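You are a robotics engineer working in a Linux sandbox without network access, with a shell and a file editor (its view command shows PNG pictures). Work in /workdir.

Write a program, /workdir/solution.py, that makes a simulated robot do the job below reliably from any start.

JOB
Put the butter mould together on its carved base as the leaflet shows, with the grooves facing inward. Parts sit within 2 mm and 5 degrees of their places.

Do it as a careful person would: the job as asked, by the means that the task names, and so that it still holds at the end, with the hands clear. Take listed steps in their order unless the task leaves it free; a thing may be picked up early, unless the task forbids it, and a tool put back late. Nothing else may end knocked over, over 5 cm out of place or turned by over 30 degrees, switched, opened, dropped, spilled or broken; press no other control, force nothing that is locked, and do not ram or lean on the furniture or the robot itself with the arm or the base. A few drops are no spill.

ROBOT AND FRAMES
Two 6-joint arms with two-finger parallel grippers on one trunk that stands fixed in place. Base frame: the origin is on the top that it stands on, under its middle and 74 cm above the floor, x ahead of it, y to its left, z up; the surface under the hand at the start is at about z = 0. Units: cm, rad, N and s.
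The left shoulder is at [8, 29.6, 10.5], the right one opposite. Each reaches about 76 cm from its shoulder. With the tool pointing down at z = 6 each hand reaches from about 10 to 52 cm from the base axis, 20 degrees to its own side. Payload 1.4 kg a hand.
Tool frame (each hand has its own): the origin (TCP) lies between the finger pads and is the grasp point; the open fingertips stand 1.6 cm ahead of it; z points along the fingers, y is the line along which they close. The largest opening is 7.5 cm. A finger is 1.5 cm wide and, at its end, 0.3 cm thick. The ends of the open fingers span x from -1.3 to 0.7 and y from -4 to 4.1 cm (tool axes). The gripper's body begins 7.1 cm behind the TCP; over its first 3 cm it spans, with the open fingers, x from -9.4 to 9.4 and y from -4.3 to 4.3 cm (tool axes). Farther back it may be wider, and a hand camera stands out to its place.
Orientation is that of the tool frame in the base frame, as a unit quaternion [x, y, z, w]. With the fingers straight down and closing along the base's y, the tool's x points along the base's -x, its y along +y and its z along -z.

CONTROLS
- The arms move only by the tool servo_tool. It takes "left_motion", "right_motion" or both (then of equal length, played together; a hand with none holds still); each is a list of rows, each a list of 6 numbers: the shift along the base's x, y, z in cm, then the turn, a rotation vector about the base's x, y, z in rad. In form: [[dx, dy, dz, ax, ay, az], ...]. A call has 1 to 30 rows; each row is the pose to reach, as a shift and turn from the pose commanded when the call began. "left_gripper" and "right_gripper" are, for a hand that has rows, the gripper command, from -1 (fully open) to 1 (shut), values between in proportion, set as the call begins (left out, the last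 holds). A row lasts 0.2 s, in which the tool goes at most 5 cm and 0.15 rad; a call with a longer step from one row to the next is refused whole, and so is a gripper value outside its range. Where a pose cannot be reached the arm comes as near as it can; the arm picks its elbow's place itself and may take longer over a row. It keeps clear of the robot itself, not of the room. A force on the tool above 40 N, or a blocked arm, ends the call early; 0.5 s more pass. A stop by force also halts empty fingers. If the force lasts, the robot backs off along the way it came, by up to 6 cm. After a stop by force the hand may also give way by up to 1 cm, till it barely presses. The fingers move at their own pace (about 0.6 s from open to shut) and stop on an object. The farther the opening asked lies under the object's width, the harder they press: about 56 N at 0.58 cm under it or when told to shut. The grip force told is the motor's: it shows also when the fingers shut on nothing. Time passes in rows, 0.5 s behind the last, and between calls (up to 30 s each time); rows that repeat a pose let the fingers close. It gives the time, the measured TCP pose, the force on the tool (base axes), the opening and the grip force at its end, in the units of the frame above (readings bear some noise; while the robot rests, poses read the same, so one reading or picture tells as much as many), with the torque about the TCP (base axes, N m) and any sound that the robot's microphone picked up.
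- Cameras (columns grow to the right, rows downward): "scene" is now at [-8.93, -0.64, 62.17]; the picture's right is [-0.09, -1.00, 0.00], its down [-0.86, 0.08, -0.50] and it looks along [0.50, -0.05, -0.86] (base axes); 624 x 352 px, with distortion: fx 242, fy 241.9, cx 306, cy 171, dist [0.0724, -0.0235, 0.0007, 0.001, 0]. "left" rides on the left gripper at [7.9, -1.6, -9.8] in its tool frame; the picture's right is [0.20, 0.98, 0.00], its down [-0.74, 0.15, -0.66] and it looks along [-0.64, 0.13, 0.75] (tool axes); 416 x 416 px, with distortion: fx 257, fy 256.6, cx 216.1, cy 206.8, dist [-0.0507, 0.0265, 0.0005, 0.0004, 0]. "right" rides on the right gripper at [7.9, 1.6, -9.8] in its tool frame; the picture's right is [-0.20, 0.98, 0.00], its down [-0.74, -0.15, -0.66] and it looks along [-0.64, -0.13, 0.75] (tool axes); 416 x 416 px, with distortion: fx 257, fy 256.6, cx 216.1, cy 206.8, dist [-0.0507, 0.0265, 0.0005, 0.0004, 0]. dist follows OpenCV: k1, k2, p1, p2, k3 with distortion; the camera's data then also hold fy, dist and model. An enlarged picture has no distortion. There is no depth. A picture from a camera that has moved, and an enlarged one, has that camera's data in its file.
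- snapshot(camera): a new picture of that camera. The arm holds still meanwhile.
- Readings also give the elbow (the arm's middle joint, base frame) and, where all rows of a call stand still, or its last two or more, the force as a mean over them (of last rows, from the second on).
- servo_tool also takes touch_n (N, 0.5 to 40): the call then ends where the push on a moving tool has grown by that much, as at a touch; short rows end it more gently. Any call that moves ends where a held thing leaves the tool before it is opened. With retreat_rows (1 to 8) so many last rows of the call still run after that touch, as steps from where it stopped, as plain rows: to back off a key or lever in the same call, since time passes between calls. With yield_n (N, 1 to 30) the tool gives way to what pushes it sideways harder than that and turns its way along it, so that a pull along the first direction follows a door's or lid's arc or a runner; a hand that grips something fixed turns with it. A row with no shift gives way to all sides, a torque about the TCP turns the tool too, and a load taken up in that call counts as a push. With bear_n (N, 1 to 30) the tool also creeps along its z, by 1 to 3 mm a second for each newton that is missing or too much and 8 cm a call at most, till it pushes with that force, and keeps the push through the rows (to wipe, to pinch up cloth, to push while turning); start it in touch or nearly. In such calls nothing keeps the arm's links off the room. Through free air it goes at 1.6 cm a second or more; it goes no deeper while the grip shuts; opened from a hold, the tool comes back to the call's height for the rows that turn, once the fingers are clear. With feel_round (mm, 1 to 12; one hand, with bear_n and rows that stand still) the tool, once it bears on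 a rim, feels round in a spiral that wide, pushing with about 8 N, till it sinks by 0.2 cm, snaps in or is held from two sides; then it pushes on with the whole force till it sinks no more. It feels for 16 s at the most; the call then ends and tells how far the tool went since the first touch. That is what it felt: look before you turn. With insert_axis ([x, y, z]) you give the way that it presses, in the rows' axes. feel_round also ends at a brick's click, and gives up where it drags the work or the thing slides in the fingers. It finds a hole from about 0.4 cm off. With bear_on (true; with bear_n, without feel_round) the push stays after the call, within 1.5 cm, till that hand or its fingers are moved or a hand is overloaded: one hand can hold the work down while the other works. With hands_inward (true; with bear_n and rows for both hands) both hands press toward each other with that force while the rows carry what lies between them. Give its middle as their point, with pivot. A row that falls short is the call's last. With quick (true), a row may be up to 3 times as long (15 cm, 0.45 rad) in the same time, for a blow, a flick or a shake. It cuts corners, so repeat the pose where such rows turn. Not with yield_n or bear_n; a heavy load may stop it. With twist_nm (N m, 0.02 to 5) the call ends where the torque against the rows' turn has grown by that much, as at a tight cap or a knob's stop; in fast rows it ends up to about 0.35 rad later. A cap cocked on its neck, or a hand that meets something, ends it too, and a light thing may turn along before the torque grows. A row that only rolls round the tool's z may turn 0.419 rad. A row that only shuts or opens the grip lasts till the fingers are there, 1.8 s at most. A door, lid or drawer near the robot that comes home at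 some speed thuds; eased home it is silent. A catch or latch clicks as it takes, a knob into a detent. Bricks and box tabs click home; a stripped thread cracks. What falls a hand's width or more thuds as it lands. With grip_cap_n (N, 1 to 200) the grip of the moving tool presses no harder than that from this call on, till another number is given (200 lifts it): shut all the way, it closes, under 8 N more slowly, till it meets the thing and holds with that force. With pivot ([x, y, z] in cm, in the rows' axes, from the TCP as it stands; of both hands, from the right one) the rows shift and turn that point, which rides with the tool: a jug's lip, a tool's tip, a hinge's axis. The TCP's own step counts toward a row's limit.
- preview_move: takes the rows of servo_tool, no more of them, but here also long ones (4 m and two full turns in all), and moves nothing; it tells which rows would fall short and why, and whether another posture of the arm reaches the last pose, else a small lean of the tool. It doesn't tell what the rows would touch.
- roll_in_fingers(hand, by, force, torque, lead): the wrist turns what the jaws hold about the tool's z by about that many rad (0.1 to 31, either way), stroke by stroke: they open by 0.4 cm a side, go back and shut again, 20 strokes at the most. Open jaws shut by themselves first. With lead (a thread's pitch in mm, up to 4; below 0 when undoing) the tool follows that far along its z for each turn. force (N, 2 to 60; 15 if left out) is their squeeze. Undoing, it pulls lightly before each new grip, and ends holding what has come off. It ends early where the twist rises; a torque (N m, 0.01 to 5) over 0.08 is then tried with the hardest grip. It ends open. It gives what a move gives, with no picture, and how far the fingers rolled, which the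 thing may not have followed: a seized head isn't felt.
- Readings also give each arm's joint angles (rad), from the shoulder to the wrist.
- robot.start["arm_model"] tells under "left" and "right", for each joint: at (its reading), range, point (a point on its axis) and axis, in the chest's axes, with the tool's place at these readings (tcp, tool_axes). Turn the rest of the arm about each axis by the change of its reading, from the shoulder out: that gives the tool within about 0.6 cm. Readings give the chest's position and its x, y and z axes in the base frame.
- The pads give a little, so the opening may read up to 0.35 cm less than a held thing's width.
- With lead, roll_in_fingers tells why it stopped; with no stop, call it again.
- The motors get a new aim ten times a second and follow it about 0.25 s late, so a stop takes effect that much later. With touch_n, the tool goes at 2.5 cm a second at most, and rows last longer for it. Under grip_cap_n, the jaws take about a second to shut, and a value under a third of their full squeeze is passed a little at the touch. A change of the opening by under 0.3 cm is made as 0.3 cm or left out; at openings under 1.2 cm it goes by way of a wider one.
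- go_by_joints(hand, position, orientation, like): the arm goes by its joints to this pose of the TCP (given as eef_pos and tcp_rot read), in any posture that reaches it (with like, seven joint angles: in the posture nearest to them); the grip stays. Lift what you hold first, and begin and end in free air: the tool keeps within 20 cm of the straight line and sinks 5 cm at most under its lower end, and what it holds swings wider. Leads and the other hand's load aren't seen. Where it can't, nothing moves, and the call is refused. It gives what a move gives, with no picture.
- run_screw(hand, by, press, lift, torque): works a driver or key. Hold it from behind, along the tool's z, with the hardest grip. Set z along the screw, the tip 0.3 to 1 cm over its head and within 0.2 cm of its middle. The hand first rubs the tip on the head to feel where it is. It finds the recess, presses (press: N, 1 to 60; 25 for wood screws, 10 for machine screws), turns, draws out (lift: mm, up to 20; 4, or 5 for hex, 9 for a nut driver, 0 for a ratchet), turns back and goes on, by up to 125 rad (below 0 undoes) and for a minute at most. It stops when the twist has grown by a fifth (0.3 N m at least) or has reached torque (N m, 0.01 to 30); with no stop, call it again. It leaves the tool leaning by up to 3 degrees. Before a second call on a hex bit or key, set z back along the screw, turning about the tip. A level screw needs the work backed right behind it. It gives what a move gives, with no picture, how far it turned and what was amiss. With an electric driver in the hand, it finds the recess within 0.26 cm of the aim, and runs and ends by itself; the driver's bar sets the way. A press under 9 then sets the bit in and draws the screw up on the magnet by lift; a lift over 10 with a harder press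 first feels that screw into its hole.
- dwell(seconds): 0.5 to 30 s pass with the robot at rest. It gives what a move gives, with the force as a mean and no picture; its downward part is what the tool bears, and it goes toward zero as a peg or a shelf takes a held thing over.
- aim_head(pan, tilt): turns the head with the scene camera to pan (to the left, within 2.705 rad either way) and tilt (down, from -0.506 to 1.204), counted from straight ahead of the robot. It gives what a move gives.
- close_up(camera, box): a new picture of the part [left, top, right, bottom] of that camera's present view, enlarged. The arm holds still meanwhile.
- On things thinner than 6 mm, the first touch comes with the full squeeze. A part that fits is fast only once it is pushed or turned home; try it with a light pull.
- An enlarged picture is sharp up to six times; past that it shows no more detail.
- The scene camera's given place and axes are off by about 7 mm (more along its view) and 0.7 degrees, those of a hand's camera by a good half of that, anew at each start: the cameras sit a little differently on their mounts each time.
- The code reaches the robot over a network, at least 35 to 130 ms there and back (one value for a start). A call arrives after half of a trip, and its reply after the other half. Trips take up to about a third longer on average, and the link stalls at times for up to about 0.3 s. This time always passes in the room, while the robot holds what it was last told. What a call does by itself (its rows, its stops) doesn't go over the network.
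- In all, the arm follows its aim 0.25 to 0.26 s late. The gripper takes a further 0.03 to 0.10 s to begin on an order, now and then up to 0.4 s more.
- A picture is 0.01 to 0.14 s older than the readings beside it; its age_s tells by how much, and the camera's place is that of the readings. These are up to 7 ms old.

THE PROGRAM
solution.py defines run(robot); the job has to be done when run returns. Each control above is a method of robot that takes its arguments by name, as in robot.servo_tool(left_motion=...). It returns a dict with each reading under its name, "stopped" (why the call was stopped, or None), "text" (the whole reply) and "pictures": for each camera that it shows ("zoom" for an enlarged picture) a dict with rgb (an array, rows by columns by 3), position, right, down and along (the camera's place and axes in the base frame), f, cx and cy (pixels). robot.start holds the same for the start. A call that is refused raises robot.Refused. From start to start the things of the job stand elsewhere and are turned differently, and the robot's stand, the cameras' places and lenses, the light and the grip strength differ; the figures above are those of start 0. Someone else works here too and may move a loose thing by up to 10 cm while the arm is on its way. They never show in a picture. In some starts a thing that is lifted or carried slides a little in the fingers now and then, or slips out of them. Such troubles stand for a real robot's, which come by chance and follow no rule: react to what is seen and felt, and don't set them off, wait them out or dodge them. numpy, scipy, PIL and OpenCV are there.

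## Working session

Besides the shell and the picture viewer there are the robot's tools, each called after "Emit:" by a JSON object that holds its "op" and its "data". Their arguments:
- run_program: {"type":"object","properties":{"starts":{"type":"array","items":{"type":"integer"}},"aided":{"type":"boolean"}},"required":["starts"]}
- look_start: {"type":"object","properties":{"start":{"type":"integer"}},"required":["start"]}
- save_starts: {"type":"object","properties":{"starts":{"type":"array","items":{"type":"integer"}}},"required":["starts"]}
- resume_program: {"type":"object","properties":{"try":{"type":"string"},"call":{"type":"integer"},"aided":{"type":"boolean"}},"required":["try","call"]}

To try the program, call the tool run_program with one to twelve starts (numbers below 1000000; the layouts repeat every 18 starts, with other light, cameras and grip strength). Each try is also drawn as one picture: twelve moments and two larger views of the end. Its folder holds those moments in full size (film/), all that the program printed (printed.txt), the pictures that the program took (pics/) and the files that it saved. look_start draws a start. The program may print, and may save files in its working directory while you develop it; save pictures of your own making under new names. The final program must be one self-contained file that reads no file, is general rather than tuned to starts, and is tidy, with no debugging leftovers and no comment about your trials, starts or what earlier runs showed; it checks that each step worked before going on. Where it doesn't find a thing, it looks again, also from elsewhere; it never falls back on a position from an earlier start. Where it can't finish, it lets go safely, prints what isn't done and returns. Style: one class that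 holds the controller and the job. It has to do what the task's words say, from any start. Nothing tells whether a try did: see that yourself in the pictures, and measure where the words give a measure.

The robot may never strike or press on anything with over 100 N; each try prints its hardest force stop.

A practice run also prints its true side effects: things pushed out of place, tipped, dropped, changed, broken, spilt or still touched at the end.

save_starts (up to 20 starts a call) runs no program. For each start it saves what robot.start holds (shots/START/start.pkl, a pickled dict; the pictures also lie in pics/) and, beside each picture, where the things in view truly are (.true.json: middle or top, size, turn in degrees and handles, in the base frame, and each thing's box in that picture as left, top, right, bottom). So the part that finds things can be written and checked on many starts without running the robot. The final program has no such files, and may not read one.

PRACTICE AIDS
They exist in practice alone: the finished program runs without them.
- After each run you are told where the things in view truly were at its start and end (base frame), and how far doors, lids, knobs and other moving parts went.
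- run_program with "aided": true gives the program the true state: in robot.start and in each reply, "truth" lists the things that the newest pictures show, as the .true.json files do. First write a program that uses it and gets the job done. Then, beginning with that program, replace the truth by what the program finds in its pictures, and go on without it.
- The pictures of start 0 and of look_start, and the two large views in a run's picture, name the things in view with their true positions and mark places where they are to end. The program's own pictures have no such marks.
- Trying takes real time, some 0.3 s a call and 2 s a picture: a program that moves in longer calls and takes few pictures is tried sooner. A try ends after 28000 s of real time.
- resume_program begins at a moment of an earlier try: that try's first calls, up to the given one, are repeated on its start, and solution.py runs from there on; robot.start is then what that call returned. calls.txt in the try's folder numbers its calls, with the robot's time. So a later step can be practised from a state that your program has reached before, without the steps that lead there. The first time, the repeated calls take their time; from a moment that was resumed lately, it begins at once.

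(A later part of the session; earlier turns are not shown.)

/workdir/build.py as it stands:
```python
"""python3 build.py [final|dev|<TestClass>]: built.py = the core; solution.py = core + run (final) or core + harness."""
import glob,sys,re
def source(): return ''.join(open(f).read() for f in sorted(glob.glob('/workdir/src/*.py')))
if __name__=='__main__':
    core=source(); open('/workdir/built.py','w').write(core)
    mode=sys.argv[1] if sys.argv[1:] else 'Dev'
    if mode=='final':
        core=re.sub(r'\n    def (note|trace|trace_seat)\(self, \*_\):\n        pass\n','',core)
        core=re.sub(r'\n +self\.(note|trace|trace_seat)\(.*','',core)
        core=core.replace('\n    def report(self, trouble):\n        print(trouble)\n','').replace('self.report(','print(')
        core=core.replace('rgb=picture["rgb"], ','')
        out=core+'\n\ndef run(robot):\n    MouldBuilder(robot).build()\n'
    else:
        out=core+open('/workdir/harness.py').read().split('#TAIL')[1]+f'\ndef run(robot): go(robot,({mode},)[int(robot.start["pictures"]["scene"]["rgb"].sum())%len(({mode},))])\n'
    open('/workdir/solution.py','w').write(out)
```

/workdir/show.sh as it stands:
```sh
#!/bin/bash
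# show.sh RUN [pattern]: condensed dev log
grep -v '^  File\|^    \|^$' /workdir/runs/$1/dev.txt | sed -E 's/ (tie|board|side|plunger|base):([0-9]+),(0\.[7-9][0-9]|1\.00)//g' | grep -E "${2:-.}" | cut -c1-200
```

```bash
cd /workdir && python3 build.py final && cat -n solution.py | sed -n 1,620p
```

```text
     1	"""Assembles the butter mould in the leaflet's order: sides, end boards, ties, plunger.
     2	
     3	Lengths are in cm, angles in rad, poses are 4 x 4 matrices. The parts are found by fitting
     4	their known shapes to the pictures, and the same fit tells where each hand truly is.
     5	"""
     6	import itertools
     7	from types import SimpleNamespace as Record
     8	
     9	import cv2
    10	import numpy as np
    11	from scipy.optimize import least_squares
    12	from scipy.sparse.csgraph import dijkstra
    13	from scipy.spatial.transform import Rotation
    14	
    15	DEG = np.pi / 180
    16	X, Y, Z = np.eye(3)
    17	
    18	
    19	# ---------------------------------------------------------------- poses
    20	
    21	def turn(vector):
    22	    return cv2.Rodrigues(np.asarray(vector, float))[0]
    23	
    24	
    25	def turn_of(rotation):
    26	    return Rotation.from_matrix(rotation).as_rotvec()
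    27	
    28	
    29	def pose(place=(0, 0, 0), rotation=None):
    30	    out = np.eye(4)
    31	    out[:3, 3] = place
    32	    if rotation is not None:
    33	        out[:3, :3] = rotation
    34	    return out
    35	
    36	
    37	def flat_pose(x, y, z, yaw):
    38	    return pose((x, y, z), turn(Z * yaw))
    39	
    40	
    41	def swing(point, vector):
    42	    """The motion that turns by the rotation vector about the point."""
    43	    return pose(point, turn(vector)) @ pose(-np.asarray(point, float))
    44	
    45	
    46	def inverse(frame):
    47	    return np.linalg.inv(frame)
    48	
    49	
    50	def carry(frame, points):
    51	    return np.asarray(points, float) @ frame[:3, :3].T + frame[:3, 3]
    52	
    53	
    54	def nudge(frame, step):
    55	    """The frame, shifted by step[:3] and turned about its own origin by step[3:], in base axes."""
    56	    return pose(frame[:3, 3] + step[:3], turn(step[3:]) @ frame[:3, :3])
    57	
    58	
    59	def gap(goal, frame):
    60	    """The step that nudges frame onto goal."""
    61	    return np.r_[goal[:3, 3] - frame[:3, 3], turn_of(goal[:3, :3] @ frame[:3, :3].T)]
    62	
    63	
    64	def blend(first, second, share):
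    65	    return nudge(first, gap(second, first) * share)
    66	
    67	
    68	def lifted(frame, height):
    69	    return pose(Z * height) @ frame
    70	
    71	
    72	def lever(arm):
    73	    """The matrix that turns a step of a body into the step of its point at that offset."""
    74	    out = np.eye(6)
    75	    out[:3, 3:] = np.cross(arm, np.eye(3))
    76	    return out
    77	
    78	
    79	def norm(v):
    80	    return float(np.linalg.norm(v))
    81	
    82	
    83	def unit(v):
    84	    return v / (np.linalg.norm(v, axis=-1, keepdims=True) + 1e-12)
    85	
    86	
    87	# ---------------------------------------------------------------- shapes
    88	
    89	def mirrored(boxes, axis):
    90	    """The boxes (x0, x1, y0, y1, z0, z1) together with their mirror images along the axis."""
    91	    flipped = [list(box) for box in boxes]
    92	    for box in flipped:
    93	        box[2 * axis:2 * axis + 2] = -box[2 * axis + 1], -box[2 * axis]
    94	    return boxes + flipped
    95	
    96	
    97	def creases(boxes):
    98	    """The straight edges of a union of boxes, as pairs of end points."""
    99	    cuts = [np.unique(boxes[:, :, axis].round(4)) for axis in range(3)]
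   100	    middles = np.stack(np.meshgrid(*[(c[1:] + c[:-1]) / 2 for c in cuts], indexing="ij"), -1)[..., None, :]
   101	    filled = np.pad(((middles > boxes[:, 0]) & (middles < boxes[:, 1])).all(-1).any(-1), 1)
   102	    edges = []
   103	    for a, b, c in ((0, 1, 2), (1, 2, 0), (2, 0, 1)):
   104	        cells = filled.transpose(a, b, c).astype(int)
   105	        code = cells[:, :-1, :-1] + 2 * cells[:, 1:, :-1] + 4 * cells[:, :-1, 1:] + 8 * cells[:, 1:, 1:]
   106	        code[np.isin(code, (3, 5, 10, 12, 15))] = 0
   107	        for j, k in zip(*np.nonzero(code.any(0))):
   108	            ends = np.flatnonzero(np.diff(code[:, j, k]))
   109	            for i0, i1 in zip(ends, ends[1:]):
   110	                if code[i0 + 1, j, k]:
   111	                    edge = np.zeros((2, 3))
   112	                    edge[:, a], edge[:, b], edge[:, c] = (cuts[a][i0], cuts[a][i1]), cuts[b][j], cuts[c][k]
   113	                    edges.append(edge)
   114	    return np.array(edges)
   115	
   116	
   117	def corners(box):
   118	    return np.array(list(itertools.product(*box.T)))
   119	
   120	
   121	def shape(boxes, posts=()):
   122	    """A solid of boxes and upright round posts (radius, z0, z1)."""
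   123	    sharp = np.array(boxes, float).reshape(-1, 3, 2).transpose(0, 2, 1)
   124	    solid = np.array(list(sharp) + [[(-r, -r, z0), (r, r, z1)] for r, z0, z1 in posts])
   125	    ring = np.array([turn(Z * a) @ X for a in np.arange(10) * np.pi / 5])
   126	    hulls = [corners(box) for box in sharp]
   127	    hulls += [np.r_[ring * r + Z * z0, ring * r + Z * z1] for r, z0, z1 in posts]
   128	    bounds = np.array([solid[:, 0].min(0), solid[:, 1].max(0)])
   129	    return Record(boxes=solid, sharp=len(sharp), edges=creases(sharp), hulls=hulls, bounds=bounds)
   130	
   131	
   132	def block(frame, *boxes):
   133	    return Record(pose=frame, shape=shape(boxes))
   134	
   135	
   136	SHAPES = {
   137	    "base": shape([(-9.8, 9.8, -6.4, 6.4, 0, 1.4), (-9.8, 9.8, -2.92, 2.92, 0, 2.2)]
   138	                  + mirrored([(-9.8, 9.8, 4.48, 6.4, 0, 2.2)], 1) + mirrored([(8.08, 9.8, -6.4, 6.4, 0, 2.2)], 0)),
   139	    "side": shape([(-8, 8, -0.7, 0.18, 0, 5.8), (-6.8, 6.8, -0.7, 0.18, 0, 6.2), (-5.32, 5.32, -0.7, 0.7, 0, 6.2)]
   140	                  + mirrored([(6.28, 6.8, -0.7, 0.7, 0, 6.2), (6.28, 8, -0.7, 0.7, 0, 5.8)], 0)),
   141	    "board": shape([(-0.4, 0.4, -3.45, 3.45, 0, 5.4)]),
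   142	    "tie": shape([(-0.55, 0.55, -4.85, 4.85, 1.55, 2.6)] + mirrored([(-0.55, 0.55, 4.46, 4.85, 0, 2.6)], 1)),
   143	    "plunger": shape([(-5.32, 5.32, -2.92, 2.92, 0, 1.25)], [(0.9, 1.25, 5.6), (1.5, 5.6, 8.4)]),
   144	}
   145	
   146	
   147	# ---------------------------------------------------------------- pictures
   148	
   149	GAMMA = 2.2
   150	TABLE_TINT = np.array([-0.02, 0.3])
   151	
   152	
   153	def ramp(value, low, high):
   154	    return np.clip((value - low) / (high - low), 0, 1)
   155	
   156	
   157	def camera_pose(picture):
   158	    axes = np.array([picture["right"], picture["down"], picture["along"]]).T
   159	    return pose(picture["position"], Rotation.from_matrix(axes).as_matrix())
   160	
   161	
   162	def chroma(rgb, blur):
   163	    smooth = cv2.GaussianBlur(rgb.astype(np.float32), (0, 0), blur) + 4
   164	    return np.log(smooth[..., 0] / smooth[..., 1]), np.log(smooth[..., 1] / smooth[..., 2])
   165	
   166	
   167	def table_tint(rgb, tint):
   168	    """The chroma of the green table top in this picture, sought from a first guess."""
   169	    samples = np.dstack(chroma(rgb, 2))[::4, ::4][rgb[::4, ::4, 1] > 40]
   170	    samples = samples[samples[:, 1] - samples[:, 0] > 0.18]
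   171	    for radius in (0.2, 0.12, 0.08):
   172	        close = samples[np.linalg.norm(samples - tint, axis=1) < radius]
   173	        if len(close) > 300:
   174	            tint = np.median(close, 0)
   175	    return tint
   176	
   177	
   178	def make_view(picture, carrier, mount, tint):
   179	    """A picture, ready for fitting. Its camera rides on carrier; tint is the table's chroma."""
   180	    rgb = picture["rgb"].astype(np.float32)
   181	    red, yellow = chroma(rgb, 0.8)
   182	    red, yellow = red - tint[0], yellow - tint[1]
   183	    wood = ramp(red + 0.25 * np.clip(yellow, 0, 0.6), 0.17, 0.33) * ramp(yellow, -0.04, 0.06)
   184	    grey = cv2.GaussianBlur(yellow, (0, 0), 1.2) < -0.09
   185	    linear = (rgb / 255) ** GAMMA
   186	    warmth = linear[..., 0] - np.exp(GAMMA * tint[0]) * linear[..., 1]
   187	    layers = np.dstack([linear.mean(2), warmth, wood, grey]).astype(np.float32)
   188	    return Record(layers=layers, wood=wood, grey=grey, red=red, yellow=yellow,
   189	                  carrier=carrier, mount=mount, size=np.array(rgb.shape[1::-1]),
   190	                  focal=np.array([picture["f"], picture.get("fy", picture["f"])]),
   191	                  centre=np.array([picture["cx"], picture["cy"]]),
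   192	                  lens=np.array(picture.get("dist", np.zeros(5)), float))
   193	
   194	
   195	def eye(view):
   196	    return view.carrier.pose @ view.mount
   197	
   198	
   199	def project(view, points, frame=None):
   200	    """Pixels and depths of points that are given in the base frame."""
   201	    frame = eye(view) if frame is None else frame
   202	    local = (points - frame[:3, 3]) @ frame[:3, :3]
   203	    flat = local[..., :2] / np.maximum(local[..., 2:], 0.5)
   204	    if view.lens.any():
   205	        k1, k2, p1, p2, k3 = view.lens
   206	        x, y = flat[..., 0], flat[..., 1]
   207	        r2 = np.minimum(x * x + y * y, 3.0)
   208	        scale = 1 + r2 * (k1 + r2 * (k2 + r2 * k3))
   209	        flat = np.stack([x * scale + 2 * p1 * x * y + p2 * (r2 + 2 * x * x),
   210	                         y * scale + 2 * p2 * x * y + p1 * (r2 + 2 * y * y)], -1)
   211	    return flat * view.focal + view.centre, local[..., 2]
   212	
   213	
   214	def sight_lines(view, pixels):
   215	    """Base-frame directions through the pixels, scaled to a depth of one."""
   216	    flat = (np.asarray(pixels, float) - view.centre) / view.focal
   217	    if view.lens.any():
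   218	        flat = cv2.undistortPoints(flat.reshape(-1, 1, 2), np.eye(3), view.lens).reshape(flat.shape)
   219	    return np.concatenate([flat, np.ones(flat.shape[:-1] + (1,))], -1) @ eye(view)[:3, :3].T
   220	
   221	
   222	def ground_point(view, pixels, height):
   223	    origin, lines = eye(view)[:3, 3], sight_lines(view, pixels)
   224	    return origin + lines * ((height - origin[2]) / np.minimum(lines[..., 2:], -0.05))
   225	
   226	
   227	def in_frame(view, pixels, margin=0):
   228	    return ((pixels > margin) & (pixels < view.size - 1 - margin)).all(-1)
   229	
   230	
   231	def silhouette(view, things, scale=1.0):
   232	    mask = np.zeros(np.round(view.size[::-1] * scale).astype(int), np.uint8)
   233	    frame = eye(view)
   234	    for thing in things:
   235	        for hull in thing.shape.hulls:
   236	            pixels, depth = project(view, carry(thing.pose, hull), frame)
   237	            if depth.min() > 1:
   238	                spots = np.clip(((pixels + 0.5) * scale - 0.5) * 8, -3e4, 3e4).round().astype(np.int32)
   239	                cv2.fillConvexPoly(mask, cv2.convexHull(spots), 1, cv2.LINE_8, 3)
   240	    return mask
   241	
   242	
   243	def veil(view, things, only=False):
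   244	    """Marks as hidden what lies within the things' silhouettes and looks like neither wood nor table.
   245	
   246	    Grey counts as hidden too, unless only these things can stand in the way: then it is a pale background.
   247	    """
   248	    dark = view.layers[..., 0] < 0.35 * np.median(view.layers[..., 0])
   249	    foreign = (view.wood < 0.5) & (dark | (np.hypot(view.red, view.yellow) > 0.14))
   250	    inside = cv2.dilate(silhouette(view, things), np.ones((7, 7))) > 0
   251	    pale = view.grey & ~inside & ~dark & only
   252	    view.grey = view.grey | (cv2.morphologyEx((inside & foreign).astype(np.uint8), cv2.MORPH_OPEN, np.ones((3, 3))) > 0)
   253	    view.layers[..., 3] = view.grey - 2.0 * pale
   254	    return view
   255	
   256	
   257	def cast(origin, lines, things, shrink=0.0):
   258	    """For each line: the depth at which it first meets a thing (or infinity), and a label of the face (or -1)."""
   259	    depth, label = np.full(len(lines), np.inf), np.full(len(lines), -1)
   260	    for index, thing in enumerate(things):
   261	        rotation, boxes = thing.pose[:3, :3], thing.shape.boxes
   262	        start, ways = (origin - thing.pose[:3, 3]) @ rotation, lines @ rotation
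   263	        ways = np.where(np.abs(ways) < 1e-9, 1e-9, ways)
   264	        low, high = (thing.shape.bounds[:, None] - start) / ways
   265	        near = np.flatnonzero(np.minimum(low, high).max(1) < np.maximum(low, high).min(1))
   266	        if not len(near):
   267	            continue
   268	        ways = ways[near]
   269	        low, high = (boxes[:, 0] + shrink - start) / ways[:, None], (boxes[:, 1] - shrink - start) / ways[:, None]
   270	        for post in range(thing.shape.sharp, len(boxes)):
   271	            square = (ways[:, :2] ** 2).sum(1)
   272	            middle = -ways[:, :2] @ start[:2] / square
   273	            radius = boxes[post, 1, 0] - shrink
   274	            half = np.maximum(middle ** 2 + (radius ** 2 - start[:2] @ start[:2]) / square, 0) ** 0.5
   275	            low[:, post, :2], high[:, post, :2] = (middle - half)[:, None], (middle + half)[:, None]
   276	        entries = np.minimum(low, high)
   277	        entry = entries.max(2)
   278	        entry = np.where((entry < np.maximum(low, high).min(2)) & (entry > 0), entry, np.inf)
   279	        first, rows = entry.argmin(1), np.arange(len(near))
   280	        axis = entries[rows, first].argmax(1)
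   281	        level = boxes[first, (ways[rows, axis] < 0).astype(int), axis]
   282	        face = np.where(first < thing.shape.sharp, axis + 3 * np.round(level * 20 + 1000).astype(int), first)
   283	        closer = entry[rows, first] < depth[near]
   284	        depth[near[closer]], label[near[closer]] = entry[rows, first][closer], index * 10000 + face[closer]
   285	    return depth, label
   286	
   287	
   288	def edges_from(origin, thing):
   289	    """The thing's creases, and the lines where its round posts turn away from the origin."""
   290	    place = carry(inverse(thing.pose), origin)
   291	    edges = list(thing.shape.edges)
   292	    for low, high in thing.shape.boxes[thing.shape.sharp:]:
   293	        angle = np.arccos(min(high[0] / norm(place[:2]), 1))
   294	        for side in (angle, -angle):
   295	            foot = turn(Z * side) @ unit(place * (1, 1, 0)) * high[0]
   296	            edges.append([foot + Z * (low[2] + 0.4), foot + Z * (high[2] - 0.4)])
   297	    return np.array(edges)
   298	
   299	
   300	def outline(view, things, spacing, only=None):
   301	    """Points along the visible edges of the things (or of only one), with what lies to either side of them."""
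   302	    frame = eye(view)
   303	    local, points, ways, owners, lines = [], [], [], [], []
   304	    for index, thing in enumerate(things):
   305	        if only is not None and thing is not only:
   306	            continue
   307	        edges = edges_from(frame[:3, 3], thing)
   308	        pixels, depth = project(view, carry(thing.pose, edges), frame)
   309	        length = np.linalg.norm(pixels[:, 1] - pixels[:, 0], axis=1)
   310	        counts = np.where(depth.max(1) > 2, np.clip(length / spacing, np.minimum(length / 4, 4), 150), 0).astype(int)
   311	        line = np.repeat(np.arange(len(edges)), counts)
< truncated lines 312-366 >
...along_axis(strength, best, 1)
   367	    marks.offsets = np.where(marks.strength > 0, np.take_along_axis(place, best, 1), 1e3)
   368	    middle = len(offsets) // 2
   369	    marks.open = ~hidden[:, middle] & (level[:, middle] > 0.3 * np.median(level))
   370	    return marks
   371	
   372	
   373	# ---------------------------------------------------------------- fitting
   374	
   375	def link(child, parent, expected, spread, about=(0, 0, 0), axes=None):
   376	    """The belief that child sits at expected in parent's frame (in the base frame, for None).
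   377	
   378	    spread is a 6 x 6 covariance or six standard deviations, for shifts of the child's point about
   379	    and turns round it. It counts in the given axes of the parent's frame.
   380	    """
   381	    spread = np.asarray(spread, float)
   382	    weight = np.diag(1 / spread) if spread.ndim == 1 else np.linalg.inv(np.linalg.cholesky(spread))
   383	    if axes is not None:
   384	        weight = weight @ np.kron(np.eye(2), axes.T)
   385	    return Record(child=child, parent=parent, expected=expected, weight=weight @ lever(expected[:3, :3] @ about))
   386	
   387	
   388	def link_terms(links, slots):
   389	    size = 6 * len(slots)
   390	    matrix, vector = np.eye(size) * 1e-6, np.zeros(size)
   391	    for bond in links:
   392	        parent = np.eye(4) if bond.parent is None else bond.parent.pose
   393	        goal = parent @ bond.expected
   394	        weight = bond.weight @ np.kron(np.eye(2), parent[:3, :3].T)
   395	        slope = np.zeros((6, size))
   396	        if id(bond.child) in slots:
   397	            slope[:, slots[id(bond.child)]] = weight
   398	        if id(bond.parent) in slots:
   399	            slope[:, slots[id(bond.parent)]] = -weight @ lever(goal[:3, 3] - parent[:3, 3])
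   400	        error = weight @ gap(bond.child.pose, goal)
   401	        matrix += slope.T @ slope
   402	        vector -= slope.T @ error
   403	        bond.strain = norm(error)
   404	    return matrix, vector
   405	
   406	
   407	def edge_terms(marks, things, slots, slack):
   408	    """Normal equations of one picture; edges more than about slack pixels off count little."""
   409	    view, frame = marks.view, eye(marks.view)
   410	    frames = np.array([thing.pose for thing in things])[marks.owners]
   411	    points = np.einsum("nij,nj->ni", frames[:, :3, :3], marks.local) + frames[:, :3, 3]
   412	    pixels, depth = project(view, points, frame)
   413	    misses = marks.offsets - ((pixels - marks.pixels) * marks.across).sum(1)[:, None]
   414	    merit = marks.strength / (1 + (misses / slack) ** 2) ** 2
   415	    rows, pick = np.arange(len(points)), merit.argmax(1)
   416	    marks.miss, marks.merit = misses[rows, pick], merit[rows, pick]
   417	    marks.met = marks.open & (marks.merit > 0.03) & (np.abs(marks.miss) < 1 + 2 * marks.bias)
   418	    across = marks.across * view.focal
   419	    flat = ((points - frame[:3, 3]) @ frame[:3, :2]) / depth[:, None]
   420	    push = np.c_[across, -(across * flat).sum(1)] / depth[:, None] @ frame[:3, :3].T
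   421	    slope = np.zeros((len(points), 6 * len(slots)))
   422	    for index, thing in enumerate(things):
   423	        own = marks.owners == index
   424	        if id(thing) in slots and own.any():
   425	            slope[own, slots[id(thing)]] = np.c_[push[own], np.cross(points[own] - thing.pose[:3, 3], push[own])]
   426	    if id(view.carrier) in slots:
   427	        slope[:, slots[id(view.carrier)]] -= np.c_[push, np.cross(points - view.carrier.pose[:3, 3], push)]
   428	    _, group, members = np.unique(marks.owners * 1000 + marks.lines, return_inverse=True, return_counts=True)
   429	    scatter = np.where(marks.rim != 0, 0.08, 0.3) * slack ** 2 + 0.1
   430	    weight = marks.merit / (scatter + 0.5 * marks.bias ** 2 * members[group])
   431	    return slope.T @ (slope * weight[:, None]), slope.T @ (weight * np.where(weight > 0, marks.miss, 0))
   432	
   433	
   434	def turn_to_match(view, things, held, limit):
   435	    """Turns the camera's carrier by up to limit, till the things' silhouettes lie best on the wood in the picture."""
   436	    scale = 0.25
   437	    pad = int(limit * view.focal[0] * scale) + 1
   438	    canvas = Record(**{**vars(view), "centre": view.centre + pad / scale, "size": view.size + 2 * pad / scale})
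   439	    evidence = np.where(view.grey | (silhouette(view, held) > 0), 0, 2 * view.wood - 1).astype(np.float32)
   440	    evidence = cv2.resize(evidence, None, fx=scale, fy=scale, interpolation=cv2.INTER_AREA)
   441	    score = cv2.matchTemplate(silhouette(canvas, things, scale).astype(np.float32), evidence, cv2.TM_CCORR)
   442	    shifts = np.dstack(np.meshgrid(*(np.arange(n) - pad for n in score.shape[::-1])))
   443	    score -= 0.1 * np.abs(score).max() * (shifts ** 2).sum(2) / pad ** 2
   444	    x, y = shifts.reshape(-1, 2)[score.argmax()] / scale / view.focal
   445	    frame = eye(view)
   446	    view.carrier.pose = swing(frame[:3, 3], frame[:3, :3] @ (-y, x, 0)) @ view.carrier.pose
   447	
   448	
   449	def fit(views, things, links, reaches, spacing=7):
   450	    """Moves the links' children (things and camera carriers) till the things' edges meet the pictures'."""
   451	    slots = {id(bond.child): slice(6 * k, 6 * k + 6) for k, bond in enumerate(links)}
   452	    for reach in reaches:
   453	        only = links[0].child if len(links) == 1 else None
   454	        found = [outline(view, things, spacing, only) for view in views if things]
   455	        found = [find_edges(marks, reach) for marks in found if len(marks.pixels)]
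   456	        for slack in (0.7 * reach, 0.5 * reach, 0.35 * reach, 0.35 * reach):
   457	            matrix, vector = link_terms(links, slots)
   458	            for marks in found:
   459	                more, pull = edge_terms(marks, things, slots, max(slack, 0.8))
   460	                matrix, vector = matrix + more, vector + pull
   461	            step = np.linalg.solve(matrix, vector)
   462	            for bond in links:
   463	                bond.child.pose = nudge(bond.child.pose, step[slots[id(bond.child)]])
   464	    return Record(found=found, things=things, links=links, covariance=np.linalg.inv(matrix))
   465	
   466	
   467	def support(result, things, views=None):
   468	    """How many of the things' outline points lie open in the views, and the share that met an edge."""
   469	    chosen = np.array([any(other is thing for thing in things) for other in result.things])
   470	    seen, weight, met = 0, 1e-9, 0.0
   471	    for marks in result.found:
   472	        if views is None or any(marks.view is view for view in views):
   473	            weights = (chosen[marks.owners] & marks.open) / (0.5 + marks.bias ** 2)
   474	            seen, weight, met = seen + np.count_nonzero(weights), weight + weights.sum(), met + weights @ marks.met
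   475	    return seen, met / weight
   476	
   477	
   478	def doubted(result, thing, least_share, views=None):
   479	    seen, share = support(result, [thing], views)
   480	    return seen > 12 and share < least_share
   481	
   482	
   483	def refind(views, things, part, trials, spread, about, reaches=(9, 5, 3, 2)):
   484	    """Fits the part alone from each trial pose, and leaves it where it meets the most edges. Gives its support."""
   485	    outcomes = []
   486	    for trial in trials:
   487	        part.pose = trial
   488	        bond = link(part, None, trial, spread, about, trial[:3, :3])
   489	        outcomes.append((*support(fit(views, things, [bond], reaches, 5), [part]), part.pose))
   490	    seen, share, part.pose = max(outcomes, key=lambda outcome: min(outcome[0], 30) * (outcome[1] - 0.6))
   491	    return seen, share
   492	
   493	
   494	# ---------------------------------------------------------------- arms
   495	
   496	SHOULDERS = {"left": (6, 30, 10.5), "right": (6, -30, 10.5)}
   497	LOW = np.array([-2.55, -1.536, -1.536, -1.536, -1.536, -2.06])
   498	HIGH = np.array([2.55, 2.06, 1.483, 1.536, 1.536, 2.06])
   499	AXES = [2, 1, 1, 1, 2, 0]
   500	OFFSETS = [(0, 0, 0), (2, 0, 0), (0, 0, 26.4), (24.5, 0, 6), (7.4, 0, 0), (0, 0, 0)]
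   501	FLANGE = pose((16.63, 0, -4.4), [[0, 0, 1], [0, 1, 0], [-1, 0, 0]])
   502	SWEEP = np.array([40, 40, 35, 20, 18, 9])
   503	FULL_OPENING = 7.5
   504	TIP = np.array([0.1, 0, 1.3])
   505	FINGER = np.array([(-4.55, 0.11, -3.5), (-0.59, -0.09, 1.2), (0.76, -0.09, 1.2),
   506	                   (0.76, 0.2, 1.2), (0.75, 0.67, -1.41), (0.8, 1.7, -4.0)])
   507	FOOT = shape([(-5, 3.3, -10.3, 10.3, -10.5, -9), (-5, 5, -5, 5, -10.5, 4)])
   508	LIMBS = {1: shape([(-4, 4, -4.5, 4.5, -3, 31)]),
   509	         2: shape([(-4, 8, -4, 4, -4, 9.5), (6, 26, -3.2, 3.2, 2.8, 9.2)]),
   510	         3: shape([(-3.5, 11, -3.7, 3.7, -3.5, 8)]),
   511	         6: shape([(-7.6, -1.2, -3.2, 3.2, -19, -10), (-9.4, 0.8, -4.3, 4.3, -10, -5.6),
   512	                   (0, 10.2, -3.3, 3.3, -12.4, -9.2)])}
   513	PAWS = shape([(-5, 0.8, -5.5, 5.5, -5.6, 1.4)])
   514	
   515	
   516	def chain(root, angles):
   517	    """The frames of an arm's six links and of its tool, for any number of postures."""
   518	    frames, frame = [], root
   519	    for axis, offset, angle in zip(AXES, OFFSETS, np.moveaxis(np.asarray(angles, float), -1, 0)):
   520	        joint = np.tile(pose(offset), angle.shape + (1, 1))
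   521	        a, b = (axis + 1) % 3, (axis + 2) % 3
   522	        joint[..., a, a] = joint[..., b, b] = np.cos(angle)
   523	        joint[..., b, a], joint[..., a, b] = np.sin(angle), -np.sin(angle)
   524	        frame = frame @ joint
   525	        frames.append(frame)
   526	    return np.stack(frames + [frame @ FLANGE], -3)
   527	
   528	
   529	def posture(root, tools):
   530	    """The joint angles that bring the tool to the poses; NaN where the arm is too short."""
   531	    wrist = inverse(root) @ tools @ inverse(FLANGE)
   532	    x, y, z = np.moveaxis(wrist[..., :3, 3], -1, 0)
   533	    yaw = np.arctan2(y, x)
   534	    cos, sin = np.cos(yaw)[..., None], np.sin(yaw)[..., None]
   535	    outward = cos * wrist[..., 0, :3] + sin * wrist[..., 1, :3]
   536	    sideways = cos * wrist[..., 1, :3] - sin * wrist[..., 0, :3]
   537	    pitch = np.arctan2(-wrist[..., 2, 0], outward[..., 0])
   538	    reach, rise = np.hypot(x, y) - 2 - 7.4 * np.cos(pitch), z + 7.4 * np.sin(pitch)
   539	    span = np.hypot(reach, rise)
   540	    with np.errstate(invalid="ignore"):
   541	        upper = np.arctan2(rise, reach) + np.arccos((26.4 ** 2 + span ** 2 - 24.5 ** 2 - 6 ** 2) / (52.8 * span))
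   542	    fore = np.arctan2(6, 24.5) - np.arctan2(rise - 26.4 * np.sin(upper), reach - 26.4 * np.cos(upper))
   543	    return np.stack([yaw, np.pi / 2 - upper, fore + upper - np.pi / 2, pitch - fore,
   544	                     np.arcsin(np.clip(sideways[..., 0], -1, 1)),
   545	                     np.arctan2(-sideways[..., 2], sideways[..., 1])], -1)
   546	
   547	
   548	def leeway(angles):
   549	    """How far the postures stay from the joints' limits and from a stretched elbow."""
   550	    free = np.minimum(angles - LOW, HIGH - angles).min(-1)
   551	    return np.nan_to_num(np.minimum(free, (angles[..., 2] + 1.2) / 2), nan=-1.0)
   552	
   553	
   554	def balls(solid, margin):
   555	    """Spheres (x, y, z, radius) that fill the solid's boxes and mark their corners."""
   556	    out = []
   557	    for box in solid.boxes:
   558	        radius = (box[1] - box[0]).min() / 2
   559	        counts = np.ceil((box[1] - box[0]) / max(2 * radius, 1.5) + 0.5).astype(int)
   560	        lines = [np.unique(np.linspace(a + radius, b - radius, n).round(3)) for a, b, n in zip(*box, counts)]
   561	        out += [(*centre, radius + margin) for centre in itertools.product(*lines)]
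   562	        out += [(*corner, margin / 2) for corner in corners(box)]
   563	    return np.array(out)
   564	
   565	
   566	def finger_balls(opening):
   567	    levels = [(TIP[2], -0.65, 0.3, 0.02), (0.5, -1.2, 0.42, 0.1), (-0.4, -2, 0.55, 0.2), (-1.4, -2.8, 0.75, 0.3),
   568	              (-2.7, -3.9, 1.25, 0.4), (-4, -5, 1.8, 0.5), (-5.6, -9.3, 2.3, 0.5)]
   569	    out = []
   570	    for (z, back, thickness, margin), side in itertools.product(levels, (1, -1)):
   571	        for x in np.linspace(back, 0.8, min(5, int(2.5 - back))):
   572	            out.append((x, side * (opening / 2 + thickness), z, margin))
   573	            if z > -2:
   574	                out.append((x, side * opening / 2, z, min(margin, 0.15)))
   575	    return np.array(out)
   576	
   577	
   578	LIMB_BALLS = {index: balls(solid, 1.0) for index, solid in LIMBS.items()}
   579	
   580	
   581	def box_distance(points, boxes):
   582	    beyond = np.maximum(boxes[..., 0, :] - points, points - boxes[..., 1, :])
   583	    return np.sqrt((np.maximum(beyond, 0) ** 2).sum(-1)) + np.minimum(beyond.max(-1), 0)
   584	
   585	
   586	def clearance(frames, spheres, things, floor=-np.inf):
   587	    """For each frame, the free distance (up to 5 cm) between the spheres that it carries and the things."""
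   588	    points = spheres[:, :3] @ frames[:, :3, :3].transpose(0, 2, 1) + frames[:, None, :3, 3]
   589	    radii = spheres[:, 3]
   590	    least = np.minimum((points[..., 2] - radii).min(1) - floor, 5.0)
   591	    middle = spheres[:, :3].mean(0)
   592	    extent = (np.linalg.norm(spheres[:, :3] - middle, axis=1) + radii).max()
   593	    middles = frames[:, :3, :3] @ middle + frames[:, :3, 3]
   594	    for thing in things:
   595	        into = inverse(thing.pose)
   596	        near = np.flatnonzero(box_distance(carry(into, middles), thing.shape.bounds) - extent < least)
   597	        if len(near):
   598	            local = carry(into, points[near])
   599	            free = box_distance(local, thing.shape.bounds) - radii
   600	            rows, columns = np.nonzero(free < least[near, None])
   601	            free[rows, columns] = box_distance(local[rows, columns, None], thing.shape.boxes).min(1) - radii[columns]
   602	            least[near] = np.minimum(least[near], free.min(1))
   603	    return least
   604	
   605	
   606	# ---------------------------------------------------------------- the room
   607	
   608	CELL = 0.5
   609	MAP_CORNER = np.array([-30.0, -90.0])
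   610	MAP_SIZE = (300, 360)
   611	POLE = [block(np.eye(4), (-5, 4.5, -4.8, 4.8, 0, 9)),
   612	        block(pose((0, 0, 5), turn(Y * -0.3)), (-3.5, 3.5, -3.5, 3.5, 0, 70))]
   613	
   614	
   615	def map_layers(view, robot):
   616	    """Seen from above: where the picture shows the table, something pale, the floor, or anything else."""
   617	    cells = np.stack(np.meshgrid(*map(np.arange, MAP_SIZE), [0]), -1)[:, :, 0] * CELL + np.r_[MAP_CORNER, 0]
   618	    pixels, depth = project(view, cells)
   619	    shown = cv2.dilate(silhouette(view, robot), np.ones((7, 7))) == 0
   620	    table = np.hypot(view.red, view.yellow) < 0.11
```

```bash
cd /workdir && ./show.sh 026_start212 | awk '$1>=100 && $1<=180' | head -120
```

```text
103 159s   look27 l sw=0.23 hand[-0.0 0.0 0.0 | -0.01 -0.00 0.01] st=0.0 side:100,0.25 load[1.9 0.0 1.7 | 0.02 -0.82 0.01]
103 159s   look28 l sw=-1.00 hand[0.0 0.0 0.0 | -0.00 0.00 -0.00] st=0.0 plunger:22,0.00 load[-0.0 0.0 0.0 | -0.00 0.00 -0.00]
105 162s   look29 l sw=0.24 hand[0.0 0.0 0.0 | -0.00 -0.00 0.00] st=0.0  load[-0.0 -0.0 0.0 | 0.00 0.00 0.00]
109 167s put down [-0.7 -1.4 -6.3 | -0.11 0.50 0.20] F [0.5, 0.9, 5.0] w 6.12
112 170s   look30 l sw=0.24 hand[0.3 0.9 0.1 | 0.03 -0.07 0.02] st=0.1 side:145,0.07
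112 170s   look31 l sw=0.34 hand[0.3 0.9 0.2 | 0.03 -0.07 0.02] st=0.1 side:145,0.07
112 170s   look32 l sw=0.34 hand[-0.2 -0.7 -0.2 | 0.00 0.06 -0.03] st=0.1 side:100,0.08
112 170s   look33 l sw=0.34 hand[-0.2 -0.7 -0.2 | 0.00 0.06 -0.03] st=0.1 side:100,0.07
112 170s TROUBLE the left hand does not see the parts where they were
121 179s survey: base(38.5,-15.9,1.1) board(54.4,-35.6,2.7) board(36.6,-33.8,2.7) tie(66.5,-27.6,1.3) side(35.7,-13.5,4.6)S tie(55.7,-20.6,1.3) plunger(30.9,4.6,4.2) side(30.5,16.8,0.7)T90
121 179s plan side at [33.55 17.02] n=1 left cost 25.8 slant 90 twist 0 pad [-4.   -0.22  3.1 ] -> rest [27.18 24.4   8.  ]
125 186s   look34 l sw=0.48 hand[-1.6 9.7 1.6 | -1.47 -2.34 -1.85] st=1.8 side:81,0.27
125 186s   look35 l sw=0.58 hand[-1.6 9.7 1.6 | -1.47 -2.34 -1.85] st=1.8 side:81,0.27
125 186s   look36 l sw=0.58 hand[-1.6 9.7 1.6 | -1.48 -2.34 -1.85] st=1.8 side:81,0.27
125 186s   look37 l sw=0.58 hand[-1.6 9.8 1.6 | -1.48 -2.34 -1.85] st=1.8 side:81,0.27
125 186s TROUBLE the left hand does not see the parts where they were
131 191s survey: base(38.5,-15.9,1.1) board(54.3,-35.6,2.7) board(36.5,-33.8,2.7) tie(66.4,-27.6,1.3) side(35.8,-13.6,4.6)S tie(55.7,-20.5,1.3) plunger(31.0,4.6,4.2) side(30.4,16.9,0.7)T90
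131 191s plan side at [33.48 16.99] n=1 left cost 26.0 slant 90 twist 0 pad [ 4.   -0.22  3.1 ] -> rest [26.05 14.45  8.  ]
135 198s   look38 l sw=0.46 hand[2.4 9.7 4.4 | -1.35 -2.79 -1.24] st=1.6 side:41,0.34
135 198s   look39 l sw=0.46 hand[1.7 10.0 4.6 | -1.31 -2.86 -1.13] st=1.6 side:41,0.34
135 198s   look40 l sw=0.46 hand[2.3 9.5 4.3 | -1.35 -2.81 -1.23] st=1.6 side:42,0.35
135 198s TROUBLE the left hand does not see the parts where they were
141 203s survey: base(38.5,-15.9,1.1) board(54.3,-35.6,2.7) board(36.5,-33.8,2.7) tie(66.3,-27.6,1.3) side(35.8,-13.6,4.6)S tie(55.7,-20.5,1.3) plunger(31.1,4.6,4.2) side(30.4,16.9,0.7)T90
141 203s plan side at [33.49 16.99] n=1 left cost 27.1 slant 90 twist 0 pad [ 4.  -0.1  3.1] -> rest [30.53 23.81  8.  ]
145 210s   look41 l sw=0.44 hand[0.1 5.4 -1.3 | -1.75 -2.06 -1.45] st=1.5 side:84,0.63
145 210s   look42 l sw=0.44 hand[-1.7 12.7 2.7 | -1.55 -1.98 -1.43] st=1.7 side:79,0.64
145 210s   look43 l sw=0.44 hand[-1.4 11.9 2.3 | -1.58 -1.94 -1.43] st=1.7 side:81,0.68
145 210s plan side at [33.58 16.92] n=1 left cost 27.9 slant 90 twist 0 pad [ 4.  -0.1  3.1] -> rest [28.06 16.45  8.  ]
148 214s   look44 l sw=0.14 hand[-1.0 1.1 -3.0 | 0.27 0.18 -0.11] st=1.3 side:79,0.52
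148 214s   look45 l sw=0.24 hand[-1.0 1.1 -3.0 | 0.27 0.18 -0.11] st=1.3 side:79,0.52
148 214s   look46 l sw=0.24 hand[-0.1 0.3 -4.1 | 0.14 0.27 -0.44] st=1.6 side:76,0.40
148 214s   look47 l sw=0.24 hand[-0.1 -0.9 -4.8 | -0.00 0.15 -0.39] st=1.7 side:78,0.57
151 222s at grip [0.6 -0.8 -0.3 | -0.15 -0.10 0.18] F [1.0, -0.6, 0.3] w 7.35
153 225s plan side at [33.14 16.53] n=1 left cost 20.9 slant 90 twist -0 pad [ 4.  -0.1  3.1] -> rest [23.12 12.4   8.  ]
158 233s   look48 l sw=0.20 hand[3.9 1.4 -3.3 | 1.76 0.46 0.83] st=1.2 load[-2.6 0.1 -1.1 | 0.19 -3.31 0.11]
160 235s   look49 l sw=0.13 hand[1.0 2.7 0.0 | -0.32 0.01 0.04] st=0.9 base:55,0.68 load[-0.1 0.1 0.1 | -0.09 0.06 -0.02]
163 239s put down [-0.7 -2.5 -0.4 | -1.02 -1.13 -0.64] F [-1.7, -0.3, 4.0] w 6.16
167 244s   look50 l sw=0.00 hand[-0.0 0.8 0.1 | -0.13 -0.25 0.19] st=1.1 base:52,0.66
167 244s   look51 l sw=0.00 hand[-0.0 0.7 0.1 | -0.12 -0.25 0.19] st=1.1 base:52,0.66
167 244s   look52 l sw=0.00 hand[-0.1 0.8 0.1 | -0.12 -0.26 0.19] st=1.1
167 244s plan side at [23.48 12.16] n=1 left cost 10.7 slant 45 twist 0 pad [0. 0. 5.] -> rest [ 21. -18.  -0.]
176 262s   look53 l sw=0.15 hand[-1.6 -3.2 1.5 | 0.10 -0.43 -0.54] st=1.3
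176 262s   look54 l sw=0.15 hand[-1.6 -3.1 1.5 | 0.09 -0.43 -0.53] st=1.3
176 262s   look55 l sw=0.15 hand[-1.7 -2.8 2.0 | 0.02 -0.41 -0.52] st=1.2
176 262s TROUBLE a side has its grooves on the other face
```

```bash
cd /workdir && cat tmp/m.py; python3 tmp/m.py 026_start212 27 30 34 38 41 44
```

```text
import cv2,numpy as np,sys
run=sys.argv[1]; ims=[cv2.imread(f'/workdir/runs/{run}/look{int(k):03d}.jpg') for k in sys.argv[2:]]
rows=[];cur=[]
for i in ims:
    if cur and sum(c.shape[1] for c in cur)+i.shape[1]>1750: rows.append(np.hstack(cur)); cur=[]
    cur.append(i)
rows.append(np.hstack(cur)); w=max(r.shape[1] for r in rows)
cv2.imwrite('/workdir/tmp/a.png',np.vstack([np.pad(r,((0,0),(0,w-r.shape[1]),(0,0))) for r in rows]))
```

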